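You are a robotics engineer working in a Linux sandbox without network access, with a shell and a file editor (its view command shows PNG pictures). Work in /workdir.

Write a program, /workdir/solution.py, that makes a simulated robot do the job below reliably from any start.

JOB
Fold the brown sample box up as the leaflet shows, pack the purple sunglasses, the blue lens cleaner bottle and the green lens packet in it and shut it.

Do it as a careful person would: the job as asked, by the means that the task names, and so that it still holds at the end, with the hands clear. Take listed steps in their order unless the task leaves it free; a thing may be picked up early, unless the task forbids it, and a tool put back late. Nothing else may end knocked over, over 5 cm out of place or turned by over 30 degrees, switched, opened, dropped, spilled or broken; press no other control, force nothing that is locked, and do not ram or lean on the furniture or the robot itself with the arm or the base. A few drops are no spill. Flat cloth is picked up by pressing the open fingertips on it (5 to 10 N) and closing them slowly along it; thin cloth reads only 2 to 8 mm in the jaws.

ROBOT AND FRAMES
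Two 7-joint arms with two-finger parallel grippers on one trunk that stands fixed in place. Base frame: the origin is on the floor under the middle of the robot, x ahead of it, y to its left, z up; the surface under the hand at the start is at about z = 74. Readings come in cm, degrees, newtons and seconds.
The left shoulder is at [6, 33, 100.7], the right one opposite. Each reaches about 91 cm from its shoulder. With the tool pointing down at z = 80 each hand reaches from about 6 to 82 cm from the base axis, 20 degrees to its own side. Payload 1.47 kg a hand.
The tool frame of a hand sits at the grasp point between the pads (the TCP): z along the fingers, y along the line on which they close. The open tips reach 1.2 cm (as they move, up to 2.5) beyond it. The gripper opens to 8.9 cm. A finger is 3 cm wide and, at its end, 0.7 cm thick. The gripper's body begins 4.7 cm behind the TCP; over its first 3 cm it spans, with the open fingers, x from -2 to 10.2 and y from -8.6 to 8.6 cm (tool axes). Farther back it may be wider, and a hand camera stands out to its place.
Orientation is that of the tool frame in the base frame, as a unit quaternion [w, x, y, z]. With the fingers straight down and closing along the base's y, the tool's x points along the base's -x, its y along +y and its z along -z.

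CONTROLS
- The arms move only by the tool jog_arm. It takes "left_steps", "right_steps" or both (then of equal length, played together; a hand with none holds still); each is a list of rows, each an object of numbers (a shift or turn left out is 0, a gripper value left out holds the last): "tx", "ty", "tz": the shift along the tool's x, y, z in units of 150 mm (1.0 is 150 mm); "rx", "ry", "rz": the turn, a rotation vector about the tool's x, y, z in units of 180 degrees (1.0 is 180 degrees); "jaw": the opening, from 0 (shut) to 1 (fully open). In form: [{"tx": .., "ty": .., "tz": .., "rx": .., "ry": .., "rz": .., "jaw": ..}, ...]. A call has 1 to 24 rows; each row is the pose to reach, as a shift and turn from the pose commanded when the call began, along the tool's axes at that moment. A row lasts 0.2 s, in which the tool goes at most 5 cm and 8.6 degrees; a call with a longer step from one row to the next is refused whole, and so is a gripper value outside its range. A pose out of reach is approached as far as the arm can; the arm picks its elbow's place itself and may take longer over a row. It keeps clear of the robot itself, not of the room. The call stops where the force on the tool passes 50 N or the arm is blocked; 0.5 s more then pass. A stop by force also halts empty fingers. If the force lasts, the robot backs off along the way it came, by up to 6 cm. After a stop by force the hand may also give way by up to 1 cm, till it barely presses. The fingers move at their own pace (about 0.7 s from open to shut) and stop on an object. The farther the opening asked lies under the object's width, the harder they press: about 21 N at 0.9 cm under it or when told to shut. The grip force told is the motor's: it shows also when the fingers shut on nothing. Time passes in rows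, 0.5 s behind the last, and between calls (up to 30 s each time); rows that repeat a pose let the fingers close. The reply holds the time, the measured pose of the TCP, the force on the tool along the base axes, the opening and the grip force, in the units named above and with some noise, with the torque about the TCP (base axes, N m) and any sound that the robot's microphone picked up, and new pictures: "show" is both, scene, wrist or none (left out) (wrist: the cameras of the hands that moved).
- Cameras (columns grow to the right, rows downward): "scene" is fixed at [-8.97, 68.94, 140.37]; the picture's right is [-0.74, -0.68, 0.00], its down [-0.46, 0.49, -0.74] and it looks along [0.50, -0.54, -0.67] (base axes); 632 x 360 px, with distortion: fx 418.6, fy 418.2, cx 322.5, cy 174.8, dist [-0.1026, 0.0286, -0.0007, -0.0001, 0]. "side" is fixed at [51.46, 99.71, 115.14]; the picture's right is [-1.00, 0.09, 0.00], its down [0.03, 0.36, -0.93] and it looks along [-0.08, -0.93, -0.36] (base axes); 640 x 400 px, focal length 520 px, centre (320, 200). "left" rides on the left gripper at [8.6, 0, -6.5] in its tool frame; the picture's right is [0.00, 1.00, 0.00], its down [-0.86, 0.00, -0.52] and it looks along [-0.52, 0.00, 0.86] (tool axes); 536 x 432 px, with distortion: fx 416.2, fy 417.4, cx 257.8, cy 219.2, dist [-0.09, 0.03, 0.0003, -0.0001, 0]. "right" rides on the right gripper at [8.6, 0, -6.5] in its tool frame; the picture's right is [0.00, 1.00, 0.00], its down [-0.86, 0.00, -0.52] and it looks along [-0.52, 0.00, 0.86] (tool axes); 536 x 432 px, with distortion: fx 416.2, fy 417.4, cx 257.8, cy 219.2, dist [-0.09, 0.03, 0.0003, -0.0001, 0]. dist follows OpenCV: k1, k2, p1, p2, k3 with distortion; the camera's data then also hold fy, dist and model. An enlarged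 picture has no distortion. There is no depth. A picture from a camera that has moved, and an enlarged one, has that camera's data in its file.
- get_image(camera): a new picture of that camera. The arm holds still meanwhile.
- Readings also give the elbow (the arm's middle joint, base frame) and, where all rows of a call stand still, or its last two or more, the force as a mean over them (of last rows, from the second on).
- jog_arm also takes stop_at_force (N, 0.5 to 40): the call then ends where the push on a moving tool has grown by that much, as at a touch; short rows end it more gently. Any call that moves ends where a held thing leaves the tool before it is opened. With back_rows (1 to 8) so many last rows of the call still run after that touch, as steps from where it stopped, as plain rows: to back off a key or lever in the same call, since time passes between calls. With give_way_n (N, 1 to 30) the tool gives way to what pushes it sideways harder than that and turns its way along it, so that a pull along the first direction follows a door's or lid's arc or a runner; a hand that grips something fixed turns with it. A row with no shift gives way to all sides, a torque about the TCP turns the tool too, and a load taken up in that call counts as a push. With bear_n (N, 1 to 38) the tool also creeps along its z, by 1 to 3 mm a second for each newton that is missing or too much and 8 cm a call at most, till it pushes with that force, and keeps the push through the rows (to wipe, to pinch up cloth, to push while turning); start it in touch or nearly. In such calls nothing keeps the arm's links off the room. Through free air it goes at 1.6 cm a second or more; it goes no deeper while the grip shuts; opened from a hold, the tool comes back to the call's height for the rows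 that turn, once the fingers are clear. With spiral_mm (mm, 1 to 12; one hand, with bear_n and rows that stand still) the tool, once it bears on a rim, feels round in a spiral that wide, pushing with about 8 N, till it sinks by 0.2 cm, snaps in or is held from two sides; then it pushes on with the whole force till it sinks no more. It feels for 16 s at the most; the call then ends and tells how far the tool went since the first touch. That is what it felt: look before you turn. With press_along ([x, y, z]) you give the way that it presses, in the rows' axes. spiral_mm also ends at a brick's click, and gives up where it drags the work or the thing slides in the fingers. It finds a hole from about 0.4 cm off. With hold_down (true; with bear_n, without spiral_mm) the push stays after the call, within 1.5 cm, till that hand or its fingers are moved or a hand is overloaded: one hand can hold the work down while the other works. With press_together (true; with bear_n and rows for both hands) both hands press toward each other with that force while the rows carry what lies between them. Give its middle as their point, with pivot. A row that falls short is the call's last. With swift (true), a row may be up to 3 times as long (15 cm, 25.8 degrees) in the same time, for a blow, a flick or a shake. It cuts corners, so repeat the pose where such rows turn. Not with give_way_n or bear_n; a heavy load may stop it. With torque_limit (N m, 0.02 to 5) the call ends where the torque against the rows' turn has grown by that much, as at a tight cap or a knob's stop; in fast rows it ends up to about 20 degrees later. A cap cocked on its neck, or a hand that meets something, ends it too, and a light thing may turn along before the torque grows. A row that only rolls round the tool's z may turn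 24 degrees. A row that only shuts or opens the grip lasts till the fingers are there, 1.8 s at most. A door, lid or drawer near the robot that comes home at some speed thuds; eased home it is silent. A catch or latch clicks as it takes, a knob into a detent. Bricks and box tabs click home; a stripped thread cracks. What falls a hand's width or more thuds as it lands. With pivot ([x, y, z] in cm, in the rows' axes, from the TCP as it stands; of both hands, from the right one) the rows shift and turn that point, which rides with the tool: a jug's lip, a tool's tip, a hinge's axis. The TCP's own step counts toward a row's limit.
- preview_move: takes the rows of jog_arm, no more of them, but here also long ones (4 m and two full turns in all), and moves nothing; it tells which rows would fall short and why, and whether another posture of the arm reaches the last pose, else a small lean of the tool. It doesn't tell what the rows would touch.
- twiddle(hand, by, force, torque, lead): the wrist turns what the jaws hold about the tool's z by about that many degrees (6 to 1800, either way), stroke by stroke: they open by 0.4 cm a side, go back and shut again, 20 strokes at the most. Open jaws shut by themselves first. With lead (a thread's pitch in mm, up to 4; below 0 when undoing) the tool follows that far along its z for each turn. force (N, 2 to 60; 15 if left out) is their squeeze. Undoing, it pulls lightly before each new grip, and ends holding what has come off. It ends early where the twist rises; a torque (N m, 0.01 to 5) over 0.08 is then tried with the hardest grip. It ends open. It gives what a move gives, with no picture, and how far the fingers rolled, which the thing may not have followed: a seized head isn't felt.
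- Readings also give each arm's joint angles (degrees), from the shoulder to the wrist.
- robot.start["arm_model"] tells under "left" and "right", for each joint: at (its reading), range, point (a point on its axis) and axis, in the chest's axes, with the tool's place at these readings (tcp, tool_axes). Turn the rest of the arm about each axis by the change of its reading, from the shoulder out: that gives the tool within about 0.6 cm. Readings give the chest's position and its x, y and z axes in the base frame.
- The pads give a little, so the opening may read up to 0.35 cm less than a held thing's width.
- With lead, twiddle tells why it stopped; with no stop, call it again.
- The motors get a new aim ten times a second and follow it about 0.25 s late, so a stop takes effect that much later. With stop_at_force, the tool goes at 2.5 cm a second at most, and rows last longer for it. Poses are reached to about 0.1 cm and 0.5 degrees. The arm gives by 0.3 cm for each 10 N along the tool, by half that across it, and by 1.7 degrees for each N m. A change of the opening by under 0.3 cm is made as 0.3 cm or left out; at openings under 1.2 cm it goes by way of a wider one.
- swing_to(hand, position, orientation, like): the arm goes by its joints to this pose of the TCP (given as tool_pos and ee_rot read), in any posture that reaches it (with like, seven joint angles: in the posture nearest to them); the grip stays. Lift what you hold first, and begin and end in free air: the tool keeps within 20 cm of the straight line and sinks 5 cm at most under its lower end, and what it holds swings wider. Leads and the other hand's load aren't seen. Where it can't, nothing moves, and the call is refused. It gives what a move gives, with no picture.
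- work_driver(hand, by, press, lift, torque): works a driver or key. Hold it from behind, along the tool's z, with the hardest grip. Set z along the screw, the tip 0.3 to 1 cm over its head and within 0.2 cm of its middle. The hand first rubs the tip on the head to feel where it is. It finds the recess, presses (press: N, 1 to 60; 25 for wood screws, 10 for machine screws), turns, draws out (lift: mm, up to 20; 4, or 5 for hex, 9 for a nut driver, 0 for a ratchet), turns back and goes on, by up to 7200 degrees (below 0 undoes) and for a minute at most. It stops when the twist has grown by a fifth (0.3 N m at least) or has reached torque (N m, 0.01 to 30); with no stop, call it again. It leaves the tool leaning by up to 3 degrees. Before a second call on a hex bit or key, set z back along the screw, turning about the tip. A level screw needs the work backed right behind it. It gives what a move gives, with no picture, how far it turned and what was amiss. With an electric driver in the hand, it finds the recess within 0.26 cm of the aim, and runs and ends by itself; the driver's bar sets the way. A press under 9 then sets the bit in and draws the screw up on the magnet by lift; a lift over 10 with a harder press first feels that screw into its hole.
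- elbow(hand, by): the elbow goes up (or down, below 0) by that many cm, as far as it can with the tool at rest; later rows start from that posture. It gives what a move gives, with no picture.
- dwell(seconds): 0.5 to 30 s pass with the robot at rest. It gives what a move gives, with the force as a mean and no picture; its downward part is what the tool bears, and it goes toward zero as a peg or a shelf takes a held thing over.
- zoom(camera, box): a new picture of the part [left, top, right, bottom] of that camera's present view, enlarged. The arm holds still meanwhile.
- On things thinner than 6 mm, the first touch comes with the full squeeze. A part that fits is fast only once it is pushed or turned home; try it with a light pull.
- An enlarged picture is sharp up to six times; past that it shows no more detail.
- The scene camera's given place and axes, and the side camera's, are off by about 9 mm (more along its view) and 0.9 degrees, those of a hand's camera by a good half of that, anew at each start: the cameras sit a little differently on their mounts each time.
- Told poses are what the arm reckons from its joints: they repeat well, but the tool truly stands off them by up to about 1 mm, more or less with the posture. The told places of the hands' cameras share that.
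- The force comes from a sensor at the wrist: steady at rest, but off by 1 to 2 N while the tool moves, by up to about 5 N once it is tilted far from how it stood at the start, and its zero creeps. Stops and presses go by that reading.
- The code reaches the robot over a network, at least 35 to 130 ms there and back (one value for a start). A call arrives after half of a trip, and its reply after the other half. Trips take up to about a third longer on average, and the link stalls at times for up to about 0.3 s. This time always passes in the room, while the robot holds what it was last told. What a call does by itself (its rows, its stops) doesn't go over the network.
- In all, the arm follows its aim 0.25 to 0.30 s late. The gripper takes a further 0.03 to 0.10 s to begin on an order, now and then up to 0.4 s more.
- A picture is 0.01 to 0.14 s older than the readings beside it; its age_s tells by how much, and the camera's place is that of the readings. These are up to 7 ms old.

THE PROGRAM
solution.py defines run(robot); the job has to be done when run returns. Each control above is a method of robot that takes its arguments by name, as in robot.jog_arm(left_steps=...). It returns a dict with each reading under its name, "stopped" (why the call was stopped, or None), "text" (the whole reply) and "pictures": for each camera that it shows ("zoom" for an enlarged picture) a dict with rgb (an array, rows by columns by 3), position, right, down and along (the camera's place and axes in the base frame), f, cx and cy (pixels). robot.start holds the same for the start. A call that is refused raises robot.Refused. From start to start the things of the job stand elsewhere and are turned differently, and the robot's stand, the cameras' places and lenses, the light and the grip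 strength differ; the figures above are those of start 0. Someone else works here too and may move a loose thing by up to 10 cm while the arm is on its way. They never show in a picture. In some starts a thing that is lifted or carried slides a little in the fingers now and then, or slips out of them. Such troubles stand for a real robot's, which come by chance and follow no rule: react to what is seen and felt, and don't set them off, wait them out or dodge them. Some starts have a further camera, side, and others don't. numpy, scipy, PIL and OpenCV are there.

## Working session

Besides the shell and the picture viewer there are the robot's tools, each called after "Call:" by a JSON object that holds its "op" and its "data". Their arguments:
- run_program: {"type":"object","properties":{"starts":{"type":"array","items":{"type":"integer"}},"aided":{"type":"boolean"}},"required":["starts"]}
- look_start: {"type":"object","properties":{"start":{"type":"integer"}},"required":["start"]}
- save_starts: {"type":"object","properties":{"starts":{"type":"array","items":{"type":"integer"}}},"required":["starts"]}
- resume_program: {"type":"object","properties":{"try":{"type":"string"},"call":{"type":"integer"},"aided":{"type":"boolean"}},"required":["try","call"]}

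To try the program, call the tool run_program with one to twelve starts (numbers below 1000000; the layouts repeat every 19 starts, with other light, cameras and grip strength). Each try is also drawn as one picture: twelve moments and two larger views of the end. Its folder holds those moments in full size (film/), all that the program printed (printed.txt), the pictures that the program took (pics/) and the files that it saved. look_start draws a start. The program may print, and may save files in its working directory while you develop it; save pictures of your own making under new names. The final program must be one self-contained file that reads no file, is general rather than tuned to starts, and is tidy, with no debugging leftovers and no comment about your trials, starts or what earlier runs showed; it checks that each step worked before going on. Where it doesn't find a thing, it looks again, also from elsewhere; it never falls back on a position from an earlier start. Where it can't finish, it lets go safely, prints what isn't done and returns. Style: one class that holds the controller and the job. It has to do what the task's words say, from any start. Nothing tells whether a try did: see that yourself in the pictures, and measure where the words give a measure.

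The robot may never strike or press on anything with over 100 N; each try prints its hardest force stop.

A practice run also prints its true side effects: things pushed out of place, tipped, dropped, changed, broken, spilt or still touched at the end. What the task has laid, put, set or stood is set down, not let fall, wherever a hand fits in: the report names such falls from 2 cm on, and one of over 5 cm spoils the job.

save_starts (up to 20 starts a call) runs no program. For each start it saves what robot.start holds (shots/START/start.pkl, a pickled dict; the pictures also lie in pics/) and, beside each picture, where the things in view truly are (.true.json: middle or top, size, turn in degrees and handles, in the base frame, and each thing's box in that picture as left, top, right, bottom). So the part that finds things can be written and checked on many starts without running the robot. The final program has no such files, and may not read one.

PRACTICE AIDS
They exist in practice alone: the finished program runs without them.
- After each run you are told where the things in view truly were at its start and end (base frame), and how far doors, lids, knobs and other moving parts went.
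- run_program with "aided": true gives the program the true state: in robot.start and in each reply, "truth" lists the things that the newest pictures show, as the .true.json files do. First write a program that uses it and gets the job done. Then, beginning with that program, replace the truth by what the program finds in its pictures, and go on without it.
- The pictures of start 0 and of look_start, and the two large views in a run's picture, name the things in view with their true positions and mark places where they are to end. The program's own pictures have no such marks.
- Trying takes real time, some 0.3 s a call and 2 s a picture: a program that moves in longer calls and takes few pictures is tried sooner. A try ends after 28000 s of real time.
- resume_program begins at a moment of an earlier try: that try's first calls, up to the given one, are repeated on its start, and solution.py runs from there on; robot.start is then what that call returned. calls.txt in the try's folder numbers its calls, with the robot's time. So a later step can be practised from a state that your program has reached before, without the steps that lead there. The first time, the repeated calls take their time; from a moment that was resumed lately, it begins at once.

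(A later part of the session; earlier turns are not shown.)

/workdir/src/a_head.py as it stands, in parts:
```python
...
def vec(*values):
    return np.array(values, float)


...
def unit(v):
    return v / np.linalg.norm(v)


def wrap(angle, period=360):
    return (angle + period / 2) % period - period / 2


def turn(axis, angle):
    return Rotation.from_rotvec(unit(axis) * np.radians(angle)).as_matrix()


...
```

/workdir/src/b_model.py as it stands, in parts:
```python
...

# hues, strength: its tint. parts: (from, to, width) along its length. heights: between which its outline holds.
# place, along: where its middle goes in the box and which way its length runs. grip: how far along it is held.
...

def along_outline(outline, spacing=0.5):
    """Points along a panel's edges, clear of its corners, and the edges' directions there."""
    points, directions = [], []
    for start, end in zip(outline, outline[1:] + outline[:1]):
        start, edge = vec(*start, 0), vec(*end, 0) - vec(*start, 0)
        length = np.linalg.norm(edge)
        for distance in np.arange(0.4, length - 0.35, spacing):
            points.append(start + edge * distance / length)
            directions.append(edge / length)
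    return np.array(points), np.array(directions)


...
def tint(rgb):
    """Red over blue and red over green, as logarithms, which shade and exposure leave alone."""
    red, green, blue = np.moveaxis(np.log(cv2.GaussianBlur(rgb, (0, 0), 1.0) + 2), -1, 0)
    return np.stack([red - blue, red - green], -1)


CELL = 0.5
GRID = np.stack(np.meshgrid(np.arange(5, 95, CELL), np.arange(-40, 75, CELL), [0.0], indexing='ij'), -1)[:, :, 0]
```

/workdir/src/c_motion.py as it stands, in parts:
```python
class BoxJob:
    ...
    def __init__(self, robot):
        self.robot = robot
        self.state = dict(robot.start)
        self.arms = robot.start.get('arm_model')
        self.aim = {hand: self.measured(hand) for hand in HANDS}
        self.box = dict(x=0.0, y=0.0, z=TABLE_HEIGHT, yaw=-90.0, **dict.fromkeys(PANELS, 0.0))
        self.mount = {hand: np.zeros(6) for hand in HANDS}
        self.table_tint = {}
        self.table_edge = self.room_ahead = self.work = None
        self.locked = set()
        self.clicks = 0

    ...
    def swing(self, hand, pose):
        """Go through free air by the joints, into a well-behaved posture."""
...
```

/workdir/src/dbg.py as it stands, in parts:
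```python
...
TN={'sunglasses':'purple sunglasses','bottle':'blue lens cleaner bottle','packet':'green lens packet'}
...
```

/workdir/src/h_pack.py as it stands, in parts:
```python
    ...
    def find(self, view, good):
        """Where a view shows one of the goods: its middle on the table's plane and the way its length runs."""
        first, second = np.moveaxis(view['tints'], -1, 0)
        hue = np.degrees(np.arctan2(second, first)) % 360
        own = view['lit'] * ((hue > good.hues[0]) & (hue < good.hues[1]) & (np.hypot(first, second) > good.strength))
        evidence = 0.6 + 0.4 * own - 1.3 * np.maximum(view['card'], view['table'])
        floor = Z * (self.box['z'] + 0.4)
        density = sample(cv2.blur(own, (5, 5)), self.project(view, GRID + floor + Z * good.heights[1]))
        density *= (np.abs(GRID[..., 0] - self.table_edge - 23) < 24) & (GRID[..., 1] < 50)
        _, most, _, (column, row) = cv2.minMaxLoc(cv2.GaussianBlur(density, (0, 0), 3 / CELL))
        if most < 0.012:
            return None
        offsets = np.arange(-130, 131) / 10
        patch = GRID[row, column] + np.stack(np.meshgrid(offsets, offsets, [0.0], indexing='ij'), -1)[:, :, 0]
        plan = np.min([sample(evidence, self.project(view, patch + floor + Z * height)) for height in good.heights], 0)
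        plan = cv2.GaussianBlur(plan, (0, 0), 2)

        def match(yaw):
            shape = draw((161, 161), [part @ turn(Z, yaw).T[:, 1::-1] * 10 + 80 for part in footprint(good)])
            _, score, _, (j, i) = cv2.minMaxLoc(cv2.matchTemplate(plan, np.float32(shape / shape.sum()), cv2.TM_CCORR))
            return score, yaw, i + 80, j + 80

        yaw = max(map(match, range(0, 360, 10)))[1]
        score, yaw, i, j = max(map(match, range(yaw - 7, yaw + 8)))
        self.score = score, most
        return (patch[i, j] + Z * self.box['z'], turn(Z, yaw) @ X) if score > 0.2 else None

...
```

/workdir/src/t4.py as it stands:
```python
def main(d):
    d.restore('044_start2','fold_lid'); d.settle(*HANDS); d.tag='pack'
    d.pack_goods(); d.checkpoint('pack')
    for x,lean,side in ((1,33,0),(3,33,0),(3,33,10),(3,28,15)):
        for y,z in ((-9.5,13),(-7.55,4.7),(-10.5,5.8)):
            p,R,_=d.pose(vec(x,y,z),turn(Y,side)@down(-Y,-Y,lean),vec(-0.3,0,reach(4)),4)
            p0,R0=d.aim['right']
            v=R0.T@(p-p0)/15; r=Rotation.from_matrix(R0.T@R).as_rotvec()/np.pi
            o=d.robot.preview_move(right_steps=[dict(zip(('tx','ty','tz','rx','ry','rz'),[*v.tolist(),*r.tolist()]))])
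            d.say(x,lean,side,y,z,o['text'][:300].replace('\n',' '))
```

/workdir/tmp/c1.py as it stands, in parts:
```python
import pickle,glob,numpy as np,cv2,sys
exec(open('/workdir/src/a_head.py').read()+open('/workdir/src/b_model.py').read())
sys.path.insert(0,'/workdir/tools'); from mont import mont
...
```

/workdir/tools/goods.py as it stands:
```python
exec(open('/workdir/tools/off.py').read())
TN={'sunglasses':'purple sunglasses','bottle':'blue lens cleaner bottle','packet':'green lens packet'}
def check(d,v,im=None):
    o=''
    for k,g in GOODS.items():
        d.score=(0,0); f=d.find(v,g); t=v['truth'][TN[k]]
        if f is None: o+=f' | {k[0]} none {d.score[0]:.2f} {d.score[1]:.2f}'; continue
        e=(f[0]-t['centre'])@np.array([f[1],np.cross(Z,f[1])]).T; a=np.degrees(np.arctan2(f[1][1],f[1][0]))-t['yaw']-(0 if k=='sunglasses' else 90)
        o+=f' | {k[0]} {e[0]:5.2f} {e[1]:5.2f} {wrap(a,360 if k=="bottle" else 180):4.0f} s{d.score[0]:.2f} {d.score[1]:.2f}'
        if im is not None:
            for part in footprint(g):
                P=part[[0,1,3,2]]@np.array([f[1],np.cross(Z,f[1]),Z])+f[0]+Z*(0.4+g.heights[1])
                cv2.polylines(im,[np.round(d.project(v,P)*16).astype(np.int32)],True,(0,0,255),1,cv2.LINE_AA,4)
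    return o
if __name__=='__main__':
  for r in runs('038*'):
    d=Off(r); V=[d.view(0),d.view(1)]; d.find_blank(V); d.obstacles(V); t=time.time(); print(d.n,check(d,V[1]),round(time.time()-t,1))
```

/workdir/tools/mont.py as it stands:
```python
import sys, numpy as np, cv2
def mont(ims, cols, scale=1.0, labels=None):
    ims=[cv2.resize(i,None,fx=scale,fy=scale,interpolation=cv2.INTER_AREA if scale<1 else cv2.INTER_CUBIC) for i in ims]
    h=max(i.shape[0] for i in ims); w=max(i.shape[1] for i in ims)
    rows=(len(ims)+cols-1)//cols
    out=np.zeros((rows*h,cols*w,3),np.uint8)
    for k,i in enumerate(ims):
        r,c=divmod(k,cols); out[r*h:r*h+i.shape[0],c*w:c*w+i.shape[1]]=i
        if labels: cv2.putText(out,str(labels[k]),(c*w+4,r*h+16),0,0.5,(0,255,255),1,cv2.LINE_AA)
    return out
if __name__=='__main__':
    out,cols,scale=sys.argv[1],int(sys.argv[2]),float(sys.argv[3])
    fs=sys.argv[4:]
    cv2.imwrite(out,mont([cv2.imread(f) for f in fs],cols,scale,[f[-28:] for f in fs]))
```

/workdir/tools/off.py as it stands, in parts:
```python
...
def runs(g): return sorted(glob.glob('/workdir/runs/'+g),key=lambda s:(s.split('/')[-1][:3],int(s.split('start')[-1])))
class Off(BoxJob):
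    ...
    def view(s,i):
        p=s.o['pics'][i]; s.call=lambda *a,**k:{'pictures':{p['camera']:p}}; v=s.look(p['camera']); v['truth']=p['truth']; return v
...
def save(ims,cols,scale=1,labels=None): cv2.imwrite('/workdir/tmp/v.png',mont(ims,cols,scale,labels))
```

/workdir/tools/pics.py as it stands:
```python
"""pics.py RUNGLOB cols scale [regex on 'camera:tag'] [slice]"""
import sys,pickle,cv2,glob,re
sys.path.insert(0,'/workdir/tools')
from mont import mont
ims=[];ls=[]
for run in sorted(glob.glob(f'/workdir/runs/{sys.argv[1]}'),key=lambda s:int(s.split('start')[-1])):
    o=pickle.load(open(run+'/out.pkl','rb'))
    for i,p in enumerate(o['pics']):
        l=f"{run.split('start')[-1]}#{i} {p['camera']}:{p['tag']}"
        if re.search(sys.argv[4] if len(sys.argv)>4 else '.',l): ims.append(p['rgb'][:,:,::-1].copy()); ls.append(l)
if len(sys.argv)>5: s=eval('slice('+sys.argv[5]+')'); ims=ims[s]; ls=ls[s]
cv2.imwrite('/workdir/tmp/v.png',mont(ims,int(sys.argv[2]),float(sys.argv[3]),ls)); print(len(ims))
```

```bash
cd /workdir && cat runs/045_start2/log.txt | cut -c1-220 | head -90; python3 tools/pics.py '045*' 5 0.6 right 0,15
```

```text
  fit#0 1.00 e(-0.05,0.07,-0.3) 
   !! 3 the right forearm leant on something, up to 29 N | stopped in row 9 (right hand): the arm was blocked (forearm on something outside); the commanded pose is now 
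   !! 5 the right forearm leant on something, up to 5 N
  seen#2 sunglasses err(-0.19,-0.35,-2) score 0.33 0.12 true in box [23.6  1.3  2.2] yaw -60 tilt 1
6 t514 misplaced 27.23 L[0 0 1] R[0 0 0] e(-0.05,0.07,-0.3)
10 t522 gripped 0.51 2.75 28.2 L[ 0 -1  1] R[0 0 1] e(-0.05,0.07,-0.3)
12 t529 carried 2.75 L[0 0 1] R[0 0 0] e(-0.05,0.07,-0.3)
13 t535 set down 0.08 2.75 L[0 0 1] R[0 0 1] e(-0.05,0.07,-0.3)
  fit#3 0.99 e(-0.05,0.06,-0.4) 
  seen#4 sunglasses err(-0.40,0.03,-0) score 0.32 0.12 true in box [-0.1  3.8  2. ] yaw 5 tilt 1
19 t541 misplaced 1.06 L[0 0 0] R[0 0 0] e(-0.05,0.06,-0.4)
23 t549 gripped 0.31 2.85 27.5 L[0 0 0] R[0 0 0] e(-0.05,0.06,-0.4)
24 t551 carried 2.82 L[0 0 1] R[0 0 0] e(-0.05,0.06,-0.4)
25 t556 set down 0.15 2.82 L[0 0 0] R[1 0 1] e(-0.05,0.06,-0.4)
  fit#5 1.00 e(-0.02,0.09,-0.3) 
  seen#6 sunglasses err(0.09,0.11,1) score 0.27 0.12 true in box [0.2 3.7 2. ] yaw -6 tilt 1
31 t562 misplaced 0.97 L[0 0 1] R[0 0 0] e(-0.02,0.09,-0.3)
35 t571 gripped 0.3 2.75 27.9 L[0 0 0] R[0 0 0] e(-0.02,0.09,-0.3)
36 t573 carried 2.72 L[0 0 0] R[0 0 0] e(-0.02,0.09,-0.3)
37 t578 set down 0.24 2.72 L[0 0 0] R[1 0 1] e(-0.02,0.09,-0.3)
  fit#7 0.99 e(0.04,0.08,-0.1) 
  seen#8 sunglasses err(-0.08,0.12,-1) score 0.29 0.12 true in box [-0.2  1.4  2. ] yaw 11 tilt 1
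  seen#9 sunglasses err(-0.39,0.07,-1) score 0.31 0.12 true in box [-0.2  1.4  2. ] yaw 11 tilt 1
45 t584 misplaced 4.06 L[0 0 0] R[0 0 0] e(0.04,0.08,-0.1)
49 t593 gripped 0.3 2.85 27.9 L[0 0 1] R[0 0 0] e(-0.06,-0.02,-0.1)
50 t595 carried 2.85 L[0 0 1] R[0 0 0] e(-0.06,-0.02,-0.1)
51 t600 set down 0.18 2.85 L[0 0 0] R[0 0 1] e(-0.06,-0.02,-0.1)
  fit#10 0.99 e(-0.02,0.04,-0.1) 
  seen#11 sunglasses err(-0.03,0.20,-2) score 0.27 0.12 true in box [0.3 3.7 2. ] yaw -7 tilt 1
57 t606 misplaced 1.35 L[0 0 0] R[0 0 0] e(-0.02,0.04,-0.1)
61 t614 gripped 0.3 2.72 28.3 L[0 0 0] R[0 0 0] e(-0.02,0.04,-0.1)
62 t616 carried 2.72 L[0 0 0] R[0 0 0] e(-0.02,0.04,-0.1)
63 t621 set down 0.33 2.72 L[0 0 1] R[0 0 1] e(-0.02,0.04,-0.1)
  fit#12 0.98 e(0.01,0.13,-0.1) 
  seen#13 sunglasses err(-0.40,0.03,-1) score 0.31 0.12 true in box [-0.2  3.8  2. ] yaw 5 tilt 1
69 t626 misplaced 0.99 L[0 0 1] R[0 0 0] e(0.01,0.13,-0.1)
73 t635 gripped 0.33 3.14 27.6 L[0 0 1] R[0 0 0] e(0.01,0.03,-0.1)
74 t636 carried 3.14 L[0 0 1] R[0 0 0] e(0.01,0.03,-0.1)
76 t643 set down 0.13 3.14 L[0 0 1] R[0 0 1] e(-0.09,0.03,-0.1)
  fit#14 1.00 e(-0.02,0.11,-0.2) 
  seen#15 sunglasses err(-0.80,-0.00,-0) score 0.34 0.11 true in box [0.2 4.  2. ] yaw 0 tilt 1
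82 t648 misplaced 0.53 L[0 0 1] R[0 0 0] e(-0.02,0.11,-0.2)
  fit#16 0.99 e(-0.01,0.13,-0.1) 
   !! 85 the right forearm leant on something, up to 35 N | stopped in row 12 (right hand): the arm was blocked (forearm on something outside); the commanded pose is now
   !! 87 the right forearm leant on something, up to 38 N
  seen#18 bottle err(0.08,-0.05,0) score 0.58 0.17 true in box [33.3  1.3  1.5] yaw -57 tilt 0
88 t654 misplaced 36.83 L[0 0 0] R[1 0 0] e(-0.01,0.13,-0.1)
92 t662 gripped 0.49 3.2 28.0 L[0 0 0] R[0 0 0] e(-0.01,0.13,-0.1)
93 t667 carried 3.2 L[0 0 0] R[0 0 0] e(-0.01,0.13,-0.1)
94 t672 set down 0.69 3.2 L[0 0 1] R[1 0 1] e(-0.01,0.13,-0.1)
  fit#19 0.99 e(-0.02,0.14,-0.1) 
  seen#20 bottle err(0.20,0.00,-0) score 0.57 0.18 true in box [-2.7 -3.   1.3] yaw -90 tilt 0
100 t677 misplaced 0.09 L[0 0 0] R[0 0 0] e(-0.02,0.14,-0.1)
  fit#21 0.99 e(-0.02,0.14,-0.1) 
   !! 103 the right forearm leant on something, up to 34 N | stopped in row 11 (right hand): the arm was blocked (forearm on something outside); the commanded pose is now
   !! 105 the right forearm leant on something, up to 8 N
  seen#23 packet err(-0.09,0.05,3) score 0.65 0.27 true in box [29.2  8.7  1.3] yaw -66 tilt 0
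106 t682 misplaced 28.58 L[0 0 0] R[0 0 0] e(-0.02,0.14,-0.1)
110 t691 gripped 0.5 4.77 27.4 L[0 0 1] R[0 0 0] e(-0.02,0.14,-0.1)
111 t696 carried 4.77 L[0 0 0] R[0 0 0] e(-0.02,0.14,-0.1)
112 t700 set down 1.93 4.77 L[0 0 1] R[1 0 1] e(-0.02,0.14,-0.1)
114 t710 set down 0.03 4.74 L[0 0 0] R[0 0 2] e(-0.02,0.14,-0.1)
  fit#24 0.99 e(-0.02,0.14,-0.2) 
  seen packet None
   !! 121 the right forearm leant on something, up to 19 N | stopped in row 11 (right hand): the arm was blocked (forearm on something outside); the commanded pose is now
   !! 123 the right forearm leant on something, up to 7 N
  seen#27 packet err(-0.09,0.05,1) score 0.73 0.30 true in box [29.1  8.7  1.3] yaw -64 tilt 0
124 t721 misplaced 28.49 L[0 0 1] R[0 0 1] e(-0.02,0.14,-0.2)
128 t729 gripped 0.51 0.0 22.0 L[0 0 1] R[0 0 0] e(-0.02,0.14,-0.2)
128 t729 not taken L[0 0 1] R[0 0 0] e(-0.02,0.14,-0.2)
  fit#28 0.99 e(-0.02,0.14,-0.2) 
  seen packet None
   !! 135 the right forearm leant on something, up to 21 N | stopped in row 11 (right hand): the arm was blocked (forearm on something outside); the commanded pose is now
  seen#31 packet err(-0.09,0.05,3) score 0.74 0.31 true in box [25.2  1.4  1.3] yaw -66 tilt 0
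138 t740 misplaced 23.29 L[0 0 1] R[0 0 1] e(-0.02,0.14,-0.2)
142 t748 gripped 0.5 4.77 27.3 L[0 0 1] R[0 0 0] e(-0.02,0.14,-0.2)
143 t753 carried 4.67 L[0 0 0] R[0 0 0] e(-0.02,0.14,-0.2)
144 t757 set down 1.86 4.67 L[0 0 0] R[0 0 0] e(-0.02,0.14,-0.2)
146 t767 set down 0.23 4.67 L[0 0 0] R[0 0 0] e(-0.02,0.14,-0.2)
  fit#32 0.99 e(-0.02,0.14,-0.2) 
  seen packet None
   !! 153 the right forearm leant on something, up to 32 N | stopped in row 11 (right hand): the arm was blocked (forearm on something outside); the commanded pose is now
   !! 155 the right forearm leant on something, up to 8 N
  seen#35 packet err(-0.09,0.05,0) score 0.75 0.31 true in box [25.2  1.4  1.3] yaw -63 tilt 0
156 t777 misplaced 23.28 L[0 0 0] R[0 0 0] e(-0.02,0.14,-0.2)
160 t786 gripped 0.51 4.67 27.2 L[0 0 1] R[0 0 0] e(-0.02,0.14,-0.2)
161 t790 carried 4.67 L[0 0 0] R[0 0 0] e(-0.02,0.14,-0.2)
162 t794 set down 1.75 4.67 L[0 0 0] R[0 0 0] e(-0.02,0.14,-0.2)
164 t804 set down 0.06 4.67 L[0 0 0] R[0 0 1] e(-0.02,0.14,-0.2)
  fit#36 0.99 e(-0.02,0.14,-0.2) 
15
```

View /workdir/tmp/v.png

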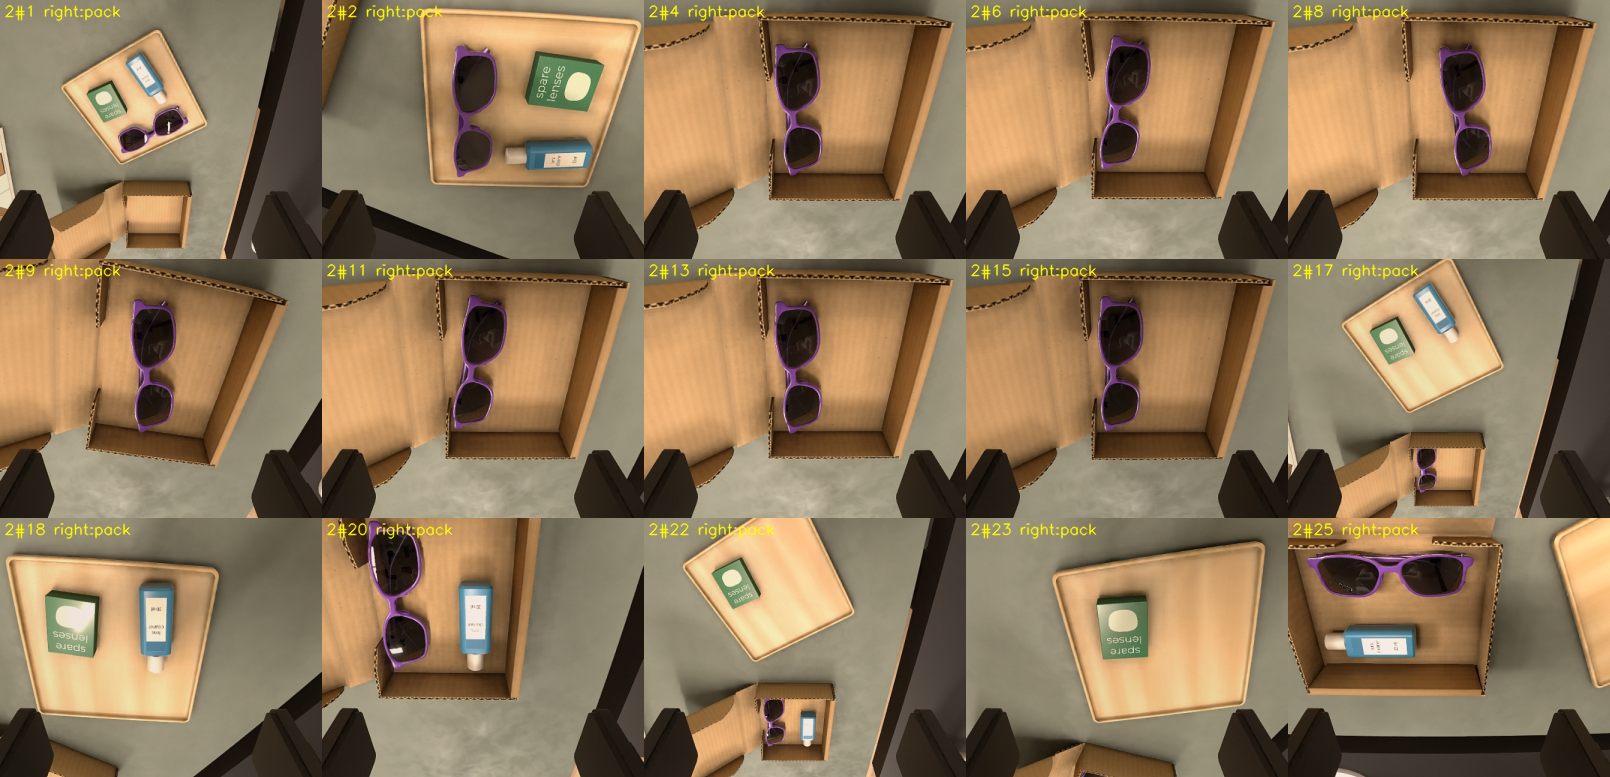

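```bash
cd /workdir && cat runs/045_start2/log.txt | cut -c1-200 | tail -n +91 | grep -v 'fit#\|forearm'; python3 - <<'E'
import pickle,numpy as np
o=pickle.load(open('/workdir/runs/045_start2/out.pkl','rb'))
for i in (1,2,3,5,7,12,17,85,87,89,93,105): 
    l=o['log'][i]; print(i,l.get('control'),np.round(l['right_tool_pos']),np.round(l['right_elbow']),np.round(l['right_joint angles']))
E
```

```text
  seen packet None
  seen#39 packet err(-0.18,0.09,0) score 0.75 0.31 true in box [25.2  1.5  1.3] yaw -63 tilt 0
174 t815 misplaced 23.2 L[0 0 0] R[0 0 0] e(-0.02,0.14,-0.2)
178 t824 gripped 0.53 4.67 27.0 L[0 0 0] R[0 0 0] e(-0.02,0.14,-0.2)
179 t828 carried 4.67 L[0 0 0] R[0 0 0] e(-0.02,0.14,-0.2)
180 t833 set down 1.69 4.67 L[0 0 0] R[0 0 0] e(-0.02,0.14,-0.2)
182 t843 set down -0.02 4.67 L[0 0 0] R[0 0 1] e(-0.02,0.14,-0.2)
  seen packet None
  seen#43 packet err(-0.04,0.13,0) score 0.75 0.31 true in box [25.2  1.5  1.3] yaw -63 tilt 0
192 t853 misplaced 23.3 L[0 0 0] R[0 0 0] e(-0.02,0.14,-0.2)
196 t862 gripped 0.54 4.67 28.0 L[0 0 0] R[0 0 0] e(-0.02,0.14,-0.2)
197 t866 carried 4.67 L[0 0 0] R[0 0 0] e(-0.02,0.14,-0.2)
198 t872 set down 0.04 4.67 L[0 0 0] R[0 0 1] e(-0.02,0.14,-0.2)
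  seen#45 packet err(-0.19,-0.11,-3) score 0.49 0.31 true in box [ 4.8 -1.8  1.1] yaw 0 tilt 0
204 t876 misplaced 0.2 L[0 0 1] R[0 0 0] e(-0.01,0.09,-0.1)
  seen#47 sunglasses err(-0.40,0.09,-1) score 0.30 0.12 true in box [0.3 4.  2. ] yaw 0 tilt 1
208 t880 misplaced 0.15 L[0 0 1] R[0 0 0] e(-0.02,0.09,-0.1)
  seen#49 bottle err(0.30,-0.01,-1) score 0.58 0.19 true in box [-3.5 -3.   1.3] yaw -87 tilt 0
212 t882 misplaced 1.04 L[0 0 0] R[0 0 0] e(-0.01,0.09,-0.1)
216 t891 gripped 0.4 3.2 28.2 L[0 0 0] R[0 0 0] e(0.09,0.09,-0.1)
217 t892 carried 3.2 L[0 0 1] R[0 0 0] e(0.09,0.09,-0.1)
218 t898 set down 0.22 3.2 L[0 0 0] R[0 0 1] e(0.09,0.09,-0.1)
  seen#51 bottle err(2.10,0.00,0) score 0.66 0.19 true in box [-2.5 -2.9  1.3] yaw -90 tilt 0
  seen#52 bottle err(2.10,0.00,0) score 0.64 0.19 true in box [-2.5 -2.9  1.3] yaw -90 tilt 0
226 t904 misplaced 2.38 L[0 0 0] R[0 0 0] e(0.03,0.09,0.1)
230 t912 gripped 0.35 3.2 28.0 L[0 0 0] R[0 0 0] e(0.03,0.19,0.1)
231 t914 carried 3.2 L[0 0 0] R[0 0 0] e(0.03,0.19,0.1)
232 t916 set down 4.37 3.2 L[0 0 0] R[0 0 1] e(0.03,0.19,0.1)
235 t924 set down 0.04 3.2 L[0 0 0] R[0 0 1] e(0.03,0.19,0.1)
  seen#54 bottle err(2.30,0.00,0) score 0.66 0.19 true in box [-2.7 -2.8  1.3] yaw -90 tilt 0
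  seen#55 bottle err(2.20,0.00,0) score 0.64 0.18 true in box [-2.7 -2.8  1.3] yaw -90 tilt 0
243 t930 misplaced 2.36 L[0 0 1] R[0 0 0] e(-0.02,0.15,0.3)
247 t938 gripped 0.34 3.2 27.6 L[0 0 0] R[0 0 0] e(-0.02,0.05,0.3)
248 t940 carried 3.2 L[0 0 1] R[0 0 0] e(-0.02,0.05,0.3)
249 t943 set down 4.3 3.2 L[0 0 1] R[1 0 1] e(-0.02,0.05,0.3)
252 t950 set down -0.01 3.2 L[0 0 1] R[0 0 1] e(-0.02,0.05,0.3)
  seen#57 bottle err(2.10,-0.06,-1) score 0.66 0.17 true in box [-2.7 -2.7  1.3] yaw -90 tilt 0
  seen#58 bottle err(2.10,0.00,0) score 0.64 0.17 true in box [-2.7 -2.7  1.3] yaw -90 tilt 0
260 t956 misplaced 2.2 L[0 0 0] R[0 0 0] e(0.03,0.09,0.2)
264 t965 gripped 0.34 3.2 28.3 L[0 0 0] R[0 0 0] e(0.03,0.09,0.2)
265 t966 carried 3.2 L[0 0 0] R[0 0 0] e(0.03,0.09,0.2)
266 t969 set down 4.34 3.2 L[0 0 0] R[0 0 1] e(0.03,0.09,0.2)
268 t976 set down 0.44 3.2 L[0 0 0] R[0 0 1] e(0.03,0.09,0.2)
  seen#60 bottle err(2.20,0.00,0) score 0.66 0.16 true in box [-2.8 -2.6  1.3] yaw -90 tilt 0
  seen#61 bottle err(2.20,0.00,0) score 0.63 0.16 true in box [-2.8 -2.6  1.3] yaw -90 tilt 0
276 t982 misplaced 2.22 L[0 0 0] R[0 0 0] e(0.02,0.09,0.3)
280 t989 gripped 0.34 3.2 27.8 L[0 0 0] R[0 0 0] e(0.02,0.09,0.3)
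281 t991 carried 3.2 L[0 0 0] R[0 0 0] e(0.02,0.09,0.3)
282 t994 set down 4.29 3.2 L[0 0 0] R[0 0 1] e(0.02,0.09,0.3)
284 t1001 set down -0.0 3.2 L[0 0 0] R[0 0 0] e(0.02,0.09,0.3)
  seen#63 bottle err(2.10,-0.06,-1) score 0.66 0.17 true in box [-2.8 -2.5  1.3] yaw -90 tilt 0
  seen#64 bottle err(2.10,-0.10,0) score 0.64 0.17 true in box [-2.8 -2.5  1.3] yaw -90 tilt 0
292 t1007 misplaced 2.14 L[0 0 1] R[0 0 0] e(0.04,0.11,0.3)
296 t1015 gripped 0.34 3.2 28.2 L[0 0 0] R[0 0 0] e(0.04,0.11,0.3)
297 t1017 carried 3.2 L[0 0 1] R[0 0 0] e(0.04,0.11,0.3)
298 t1020 set down 4.28 3.2 L[0 0 0] R[0 0 0] e(0.04,0.11,0.3)
300 t1026 set down 0.01 3.2 L[0 0 0] R[0 0 1] e(0.04,0.11,0.3)
  seen#66 bottle err(2.20,0.00,0) score 0.66 0.18 true in box [-2.9 -2.5  1.3] yaw -90 tilt 0
  seen#67 bottle err(2.10,0.00,0) score 0.64 0.18 true in box [-2.9 -2.5  1.3] yaw -90 tilt 0
308 t1032 misplaced 2.09 L[0 0 1] R[0 0 0] e(0.05,0.14,0.3)
312 t1041 gripped 0.32 3.2 27.7 L[0 0 0] R[0 0 0] e(0.05,0.04,0.3)
313 t1042 carried 3.2 L[0 0 0] R[0 0 0] e(0.05,-0.16,0.3)
314 t1046 set down 2.86 3.2 L[0 0 0] R[0 0 0] e(0.15,-0.56,1.3)
316 t1052 set down 2.76 3.2 L[0 0 0] R[0 0 0] e(0.15,-0.56,1.3)
Traceback (most recent call last):
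  File "solution.py", line 1320, in run
    try: main(d)
         ~~~~^^^
  File "solution.py", line 1325, in main
    d.pack_goods(); d.checkpoint('pack')
    ~~~~~~~~~~~~^^
  File "solution.py", line 1199, in pack_goods
    if not any([self.pack(name, packed=True) for name in GOODS]):
                ~~~~~~~~~^^^^^^^^^^^^^^^^^^^
  File "solution.py", line 1193, in pack
    raise RuntimeError(f'the {name} could not be put into the box')
RuntimeError: the bottle could not be put into the box

1 jog_arm [43.  7. 99.] [ 14. -24. 128.] [ 50.  14.  -3.  95.   1.  71. 137.]Traceback (most recent call last):
  File "<stdin>", line 4, in <module>
KeyError: 'right_tool_pos'
```

```bash
cd /workdir && python3 - <<'E'
import pickle,numpy as np
o=pickle.load(open('/workdir/runs/045_start2/out.pkl','rb'))
for i in (3,5,7,12,17,85,87,89,93,105): 
    l=o['log'][i]
    if 'right_tool_pos' in l: print(i,l.get('control'),np.round(l['right_tool_pos']),np.round(l['right_elbow']),np.round(l['right_joint angles']))
for i,l in enumerate(o['log'][:84]):
    for t in l.get('truth') or []:
        if t['name']=='purple sunglasses' and l.get('control')=='jog_arm' and (7<i<16 or 34<i<42 or 72<i<80): print(i,t['centre'],t['yaw'],t['tilt'],np.round(l['right_tool_pos'],1),l['right_width'],[x for x in l['text'].split('\n') if 'heard' in x])
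E
```

```text
3 jog_arm [ 40. -19. 111.] [  2. -37. 130.] [ 37. -21. -12. 114.  -4.  86. 116.]
5 jog_arm [44. -2. 93.] [ 12. -27. 129.] [ 49.   6. -10. 117.   1.  57.   8.]
7 jog_arm [41. -3. 82.] [ 13. -25. 128.] [ 53.  11. -12. 130.   4.  39.  10.]
12 jog_arm [44. 20. 84.] [ 17. -12. 118.] [ 66.  44. -16.  77.  12.  61. 139.]
85 jog_arm [ 40. -14. 108.] [  5. -38. 130.] [ 55. -18. -22. 115.  -7.  82. 125.]
87 jog_arm [ 43. -16.  93.] [  7. -35. 130.] [ 56. -11. -29. 134.  -7.  55.  88.]
89 jog_arm [ 41. -13.  82.] [ 11. -29. 130.] [ 57.   2. -27. 142.   2.  35.  86.]
93 jog_arm [36. 23. 84.] [ 15. -12. 120.] [ 71.  41. -13.  81.  10.  60. 146.]
105 jog_arm [ 50. -11.  93.] [ 12. -28. 129.] [ 58.   6. -33. 117.   4.  57.  93.]
8 [40.6, -3.6, 76.3] 30.0 1 [40.6 -3.2 76.8] 5.15 []
9 [40.6, -3.6, 76.3] 30.0 1 [40.5 -3.2 77.2] 5.15 []
10 [40.6, -3.5, 76.3] 30.0 1 [40.5 -3.2 77.3] 2.75 []
11 [43.2, 8.4, 82.9] -88.0 1 [43.4  8.4 83.9] 2.75 []
12 [43.4, 20.0, 83.0] -88.0 1 [43.6 20.  84. ] 2.75 []
13 [43.2, 20.1, 76.2] -88.0 2 [43.4 20.1 77.1] 2.75 []
14 [43.1, 20.1, 76.1] -85.0 1 [43.3 20.  77.1] 5.06 []
15 [43.1, 20.1, 76.1] -85.0 1 [43.3 20.  93. ] 5.06 []
35 [42.9, 19.6, 76.1] -94.0 1 [43.1 19.7 77.1] 2.75 []
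36 [43.2, 19.9, 83.0] -89.0 1 [43.4 20.  84. ] 2.72 []
37 [43.3, 20.1, 76.1] -89.0 1 [43.5 20.1 77.1] 2.72 []
38 [42.1, 20.1, 76.3] -90.0 1 [43.5 20.1 77. ] 5.06 []
39 [40.7, 20.2, 76.1] -79.0 1 [43.5 20.1 92.9] 5.06 []
40 [40.7, 20.2, 76.1] -79.0 1 [43.5 20.2 93. ] 5.06 []
73 [43.2, 20.3, 76.1] -86.0 1 [43.3 20.7 77. ] 3.14 []
74 [43.6, 19.9, 83.1] -90.0 1 [43.6 20.2 84. ] 3.14 []
75 [43.5, 19.9, 76.1] -90.0 1 [43.5 20.2 77. ] 3.14 []
76 [43.5, 20.0, 76.1] -90.0 0 [43.6 20.3 77. ] 3.14 []
77 [43.5, 20.0, 76.1] -90.0 1 [43.6 20.3 77. ] 4.99 []
78 [43.5, 20.0, 76.1] -90.0 1 [43.6 20.2 93.1] 4.99 []
79 [43.5, 20.0, 76.1] -90.0 1 [43.6 20.2 93. ] 4.99 []
```

```bash
cd /workdir && python3 - <<'E'
exec(open('/workdir/tools/off.py').read())
o=pickle.load(open('/workdir/runs/045_start2/out.pkl','rb'))
ims=[o['pics'][i]['rgb'][:,:,::-1].copy() for i in (2,25,45,51)]
save(ims,2,1.4)
E
```

```text
(no output)
```

View /workdir/tmp/v.png

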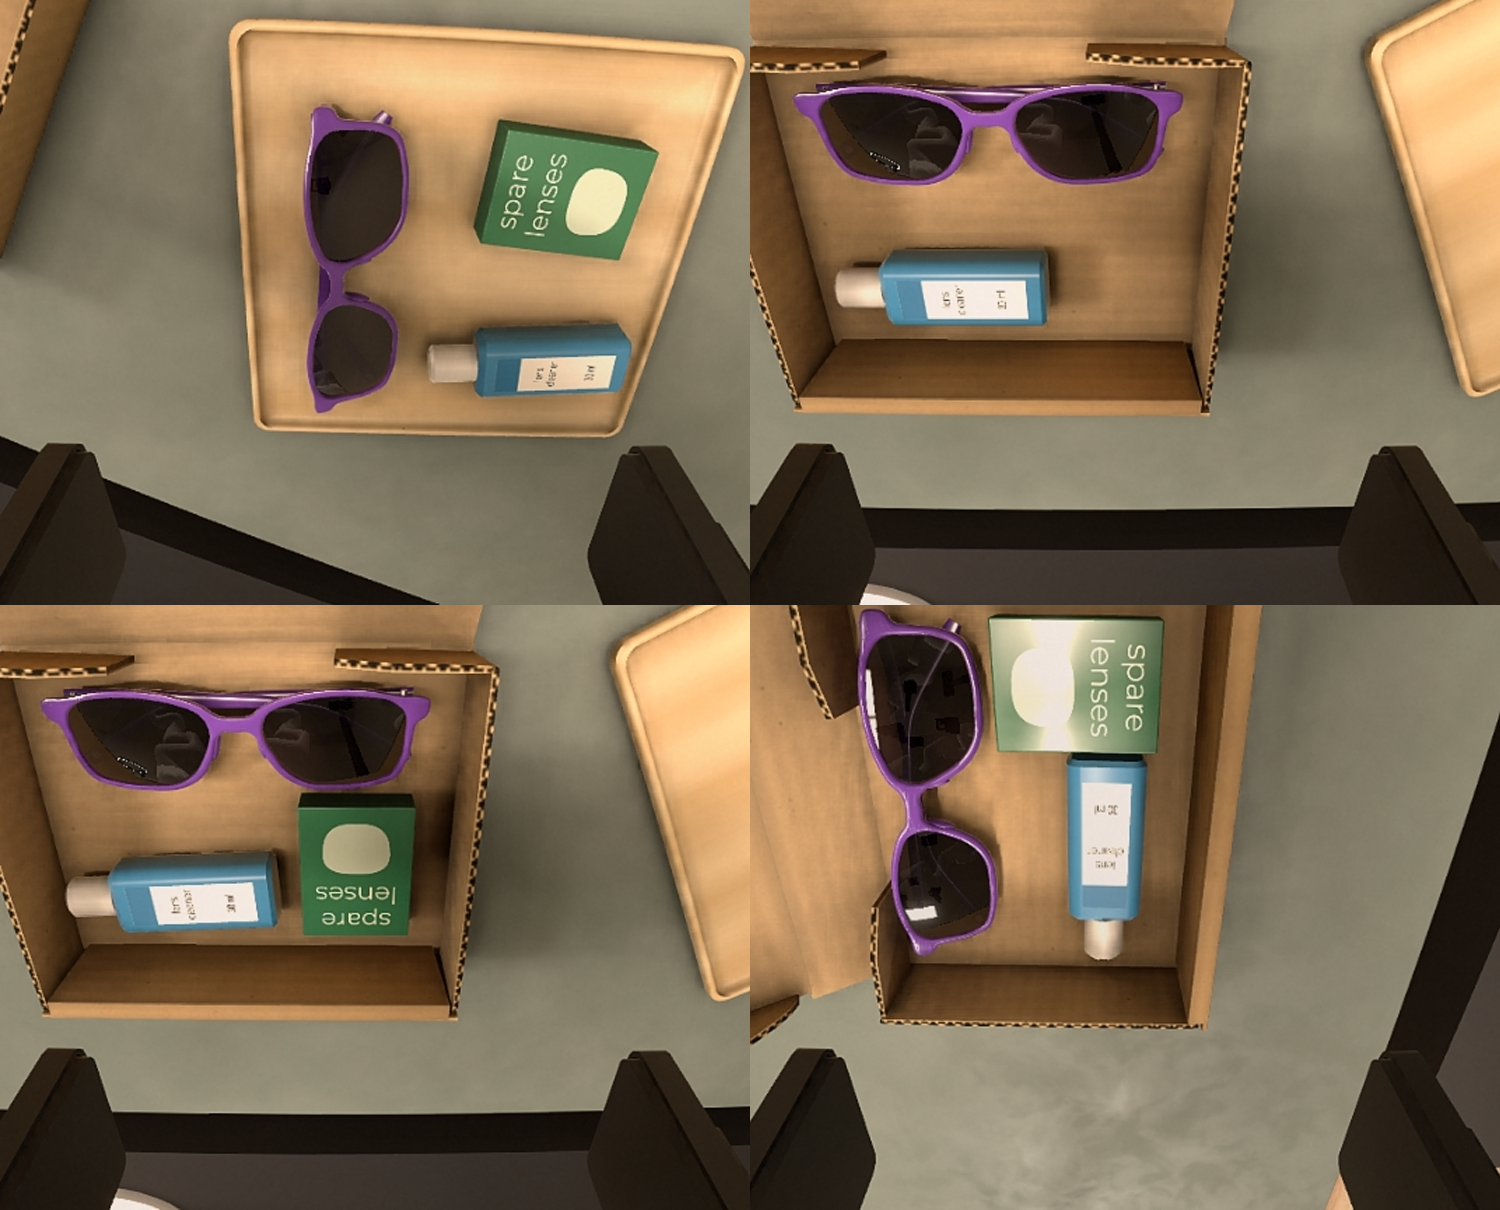

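```bash
cd /workdir
python3 - <<'E'
p='/workdir/src/b_model.py'; s=open(p).read()
a=s.index("# hues, strength"); b=s.index("def along_outline")
s=s[:a]+'''# hues, strength: its tint. parts: (from, to, width) along its length. heights: between which that outline holds.
# grips: where along its length it may be held. place, way: where its middle goes in the box and how its length runs.
Good = namedtuple('Good', 'hues strength parts heights grips place way has_cap')
GOODS = {
    'sunglasses': Good((65, 140), 0.25, [(-6.3, -0.9, 4.1), (0.9, 6.3, 4.1)], (2.3, 2.3), (3.6, -3.6), vec(0, -2.7, 0), X, False),
    'bottle': Good((190, 222), 0.25, [(-4.7, 2.4, 3.2), (2.4, 4.7, 1.9)], (0.6, 1.7), (0.5,), vec(-2.7, 4.5, 0), X, True),
    'packet': Good((232, 290), 0.09, [(-3.1, 3.1, 4.8)], (0.1, 1.8), (-1.6,), vec(4.75, 3.05, 0), Y, False)}


'''+s[b:]
open(p,'w').write(s)
p='/workdir/src/h_pack.py'; s=open(p).read()
a=s.index("        first, second = np.moveaxis"); b=s.index("        floor = Z")
s=s[:a]+'''        own = coloured(view, good)
        others = [coloured(view, other) for other in GOODS.values() if other is not good]
        evidence = 0.6 + 0.4 * own - 1.3 * np.max([view['card'], view['table'], *others], 0)
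'''+s[b:]
open(p,'w').write(s)
p='/workdir/src/b_model.py'; s=open(p).read()
s=s.replace('''CELL = 0.5''','''def coloured(view, good):
    """A mask of the pixels that have the colour of one of the goods."""
    first, second = np.moveaxis(view['tints'], -1, 0)
    hue = np.degrees(np.arctan2(second, first)) % 360
    return view['lit'] * ((hue > good.hues[0]) & (hue < good.hues[1]) & (np.hypot(first, second) > good.strength))


CELL = 0.5''')
open(p,'w').write(s)
E
cat > tmp/g2.py <<'E'
__name__='x'; exec(open('/workdir/tools/goods.py').read())
d=Off('/workdir/runs/045_start2'); cp=pickle.loads(pickle.load(open('/workdir/runs/044_start2/out.pkl','rb'))['cp']['fold_lid'][1]); 
for k in ('mount','table_tint','table_edge','box'): setattr(d,k,cp[k])
V={i:d.view(i) for i in (1,2,4,6,8,9,11,13,15,18,20,23,25,27,45,47,49,51,54)}
for i,v in V.items(): print(i,check(d,v))
g=GOODS['sunglasses']
for parts in ([(-6.3,-0.9,4.1),(0.9,6.3,4.1)],[(-6.1,-1.1,3.8),(1.1,6.1,3.8)],[(-6.4,-0.8,3.6),(0.8,6.4,3.6)]):
  for h in ((2.0,2.0),(2.3,2.3),(2.6,2.6),(2.1,2.6)):
    G=g._replace(parts=parts,heights=h); GOODS['sunglasses']=G; E=[]
    for i in (2,4,6,8,9,11,13,15,25,45,47):
        v=V[i]; f=d.find(v,G); t=v['truth']['purple sunglasses']; a=turn(Z,t['yaw'])
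        e=(f[0]-t['centre'])@a; cam=(v['position']-t['centre'])@a
        E.append((e[0]*np.sign(cam[0]),e[1],wrap(np.degrees(np.arctan2(f[1][1],f[1][0]))-t['yaw'],180)))
    E=np.array(E); print(parts[1],h,E[:8].mean(0),E[:8].std(0),E[8:10,1])
E
python3 tmp/g2.py
```

```text
1  | s  0.14  0.04    0 s0.65 0.14 | b  0.11 -0.19    0 s0.60 0.19 | p -0.23  0.44    2 s0.75 0.31
2  | s -0.42 -0.33    0 s0.50 0.12 | b -0.14 -0.03    0 s0.51 0.23 | p -0.22  0.00    3 s0.74 0.33
4  | s  0.31  0.07   -0 s0.47 0.12 | b none 0.00 0.00 | p none 0.00 0.00
6  | s  0.39  0.14   -0 s0.42 0.12 | b none 0.00 0.00 | p none 0.00 0.00
8  | s  0.41  0.02    0 s0.43 0.12 | b none 0.00 0.00 | p none 0.00 0.00
9  | s  0.31  0.04    0 s0.46 0.12 | b none 0.00 0.00 | p none 0.00 0.00
11  | s  0.38  0.16   -2 s0.43 0.12 | b none 0.00 0.00 | p none 0.00 0.00
13  | s  0.41  0.07   -1 s0.45 0.12 | b none 0.00 0.00 | p none 0.00 0.00
15  | s  0.40  0.00   -0 s0.49 0.11 | b none 0.00 0.00 | p none 0.00 0.00
18  | s none 0.00 0.00 | b  0.08 -0.05    0 s0.58 0.17 | p -0.21  0.29   -4 s0.65 0.24
20  | s  0.20  0.00   -1 s0.58 0.13 | b  0.20  0.00    0 s0.57 0.18 | p none 0.00 0.00
23  | s none 0.00 0.00 | b none 0.00 0.00 | p -0.09  0.05    3 s0.65 0.27
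25  | s -0.00  0.20   -0 s0.45 0.14 | b  0.20  0.00    0 s0.53 0.20 | p none 0.00 0.00
27  | s none 0.00 0.00 | b none 0.00 0.00 | p -0.09  0.05    1 s0.73 0.30
45  | s -0.11  0.09   -3 s0.48 0.14 | b  0.30  0.09   -1 s0.52 0.20 | p -0.10 -0.10   -2 s0.48 0.31
47  | s  0.30  0.00   -0 s0.47 0.12 | b -0.20  0.01   -1 s0.55 0.19 | p -0.10 -0.00    0 s0.49 0.30
49  | s  0.20  0.00   -1 s0.54 0.13 | b  0.30 -0.01   -1 s0.58 0.19 | p  0.00 -0.10    0 s0.59 0.19
51  | s  0.10  0.00   -1 s0.58 0.12 | b  0.10  0.00    0 s0.60 0.19 | p  0.10 -0.10   -2 s0.62 0.19
54  | s  0.20 -0.10   -0 s0.55 0.12 | b -0.10 -0.00    0 s0.60 0.19 | p  0.00 -0.10   -2 s0.61 0.19
(0.9, 6.3, 4.1) (2.0, 2.0) [ 0.28  0.1  -0.5 ] [0.04 0.08 0.71] [0.1 0. ]
(0.9, 6.3, 4.1) (2.3, 2.3) [ 0.38  0.1  -0.38] [0.04 0.1  0.7 ] [0.2 0.1]
(0.9, 6.3, 4.1) (2.6, 2.6) [ 0.48  0.12 -0.38] [0.04 0.08 0.7 ] [0.3 0.2]
(0.9, 6.3, 4.1) (2.1, 2.6) [ 0.56  0.11 -0.38] [0.05 0.08 0.7 ] [0.2 0.1]
(1.1, 6.1, 3.8) (2.0, 2.0) [ 0.44  0.1  -0.12] [0.11 0.08 0.33] [0.1 0.1]
(1.1, 6.1, 3.8) (2.3, 2.3) [ 0.57  0.1  -0.25] [0.07 0.08 0.43] [0.2 0.2]
(1.1, 6.1, 3.8) (2.6, 2.6) [ 0.66  0.11 -0.38] [0.04 0.1  0.48] [0.3 0.2]
(1.1, 6.1, 3.8) (2.1, 2.6) [ 0.66  0.11 -0.25] [0.09 0.1  0.43] [0.3 0.2]
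(0.8, 6.4, 3.6) (2.0, 2.0) [ 0.21  0.12 -0.38] [0.05 0.07 0.7 ] [0.2 0.2]
(0.8, 6.4, 3.6) (2.3, 2.3) [ 0.36  0.13 -0.25] [0.05 0.09 0.66] [0.2 0.2]
(0.8, 6.4, 3.6) (2.6, 2.6) [ 0.47  0.12 -0.25] [0.04 0.08 0.66] [0.3 0.3]
(0.8, 6.4, 3.6) (2.1, 2.6) [ 0.49  0.11 -0.38] [0.06 0.08 0.7 ] [0.3 0.3]
```

```bash
cd /workdir && python3 - <<'E'
s=open('tmp/g2.py').read()
s=s[:s.index("for i,v in V.items()")]+'''
TN2=TN
def trial(name,G,ids):
    GOODS[name]=G; E=[]
    for i in ids:
        v=V[i]; f=d.find(v,G); t=v['truth'][TN[name]]; c=unit((v['position']-t['centre'])*(1,1,0))
        e=f[0]-t['centre']; E.append((e@c,e@np.cross(Z,c)))
    E=np.array(E); print(name,G.parts[-1],G.heights,E[:,0],E[:,1].std().round(2))
g=GOODS['sunglasses']
for parts in ([(-6.4,-0.8,3.9),(0.8,6.4,3.9)],[(-6.6,-0.8,3.9),(0.8,6.6,3.9)]):
  for h in ((1.4,1.4),(1.7,1.7),(2.0,2.0)): trial('sunglasses',g._replace(parts=parts,heights=h),(1,2,4,8,13,47,20,49,51,25,45))
g=GOODS['bottle']
for h in ((0.6,1.7),(0.3,1.7),(0.3,2.0),(1,1)): trial('bottle',g._replace(heights=h),(1,2,18,20,25,45,47,49,51,54))
g=GOODS['packet']
for h in ((0.1,1.8),(0,1.6),(0.3,1.8),(0.9,0.9)): trial('packet',g._replace(heights=h),(1,2,18,23,27,45,47,49,51,54))
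'''
open('tmp/g2.py','w').write(s)
E
python3 tmp/g2.py
```

```text
sunglasses (0.8, 6.4, 3.9) (1.4, 1.4) [-0.6   0.07  0.    0.22  0.1   0.   -0.27 -0.27 -0.34 -0.06 -0.2 ] 0.1
sunglasses (0.8, 6.4, 3.9) (1.7, 1.7) [-0.4   0.07  0.1   0.22  0.1   0.1  -0.13 -0.13 -0.2  -0.06 -0.12] 0.1
sunglasses (0.8, 6.4, 3.9) (2.0, 2.0) [-0.2   0.29  0.2   0.22  0.2   0.2   0.01  0.01 -0.06  0.08  0.02] 0.09
sunglasses (0.8, 6.6, 3.9) (1.4, 1.4) [-0.6  -0.07 -0.1  -0.1  -0.1  -0.1  -0.27 -0.34 -0.41 -0.12 -0.25] 0.1
sunglasses (0.8, 6.6, 3.9) (1.7, 1.7) [-0.4   0.07  0.    0.12  0.    0.   -0.13 -0.2  -0.27 -0.06 -0.12] 0.1
sunglasses (0.8, 6.6, 3.9) (2.0, 2.0) [-0.2   0.29  0.1   0.22  0.1   0.1   0.01 -0.06 -0.13  0.02 -0.03] 0.08
bottle (2.4, 4.7, 1.9) (0.6, 1.7) [-0.2  -0.03 -0.08 -0.2  -0.1  -0.24  0.18 -0.3  -0.1   0.1 ] 0.1
bottle (2.4, 4.7, 1.9) (0.3, 1.7) [-0.2  -0.08 -0.22 -0.3  -0.1  -0.24  0.05 -0.3  -0.1   0.  ] 0.1
bottle (2.4, 4.7, 1.9) (0.3, 2.0) [-0.1   0.05 -0.08 -0.4   0.04 -0.16  0.27 -0.3   0.    0.1 ] 0.1
bottle (2.4, 4.7, 1.9) (1, 1) [-0.3  -0.2  -0.31 -0.3  -0.32 -0.38 -0.36 -0.4  -0.2  -0.1 ] 0.12
packet (-3.1, 3.1, 4.8) (0.1, 1.8) [-0.49  0.17 -0.31 -0.09 -0.09  0.1   0.07 -0.1  -0.06 -0.1 ] 0.09
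packet (-3.1, 3.1, 4.8) (0, 1.6) [-0.49  0.08 -0.41 -0.19 -0.18  0.    0.   -0.1  -0.06 -0.1 ] 0.08
packet (-3.1, 3.1, 4.8) (0.3, 1.8) [-0.39  0.17 -0.21 -0.09 -0.09  0.1   0.14  0.   -0.06 -0.1 ] 0.08
packet (-3.1, 3.1, 4.8) (0.9, 0.9) [-0.45 -0.12 -0.61 -0.41 -0.4  -0.2  -0.22 -0.19 -0.19 -0.19] 0.06
```

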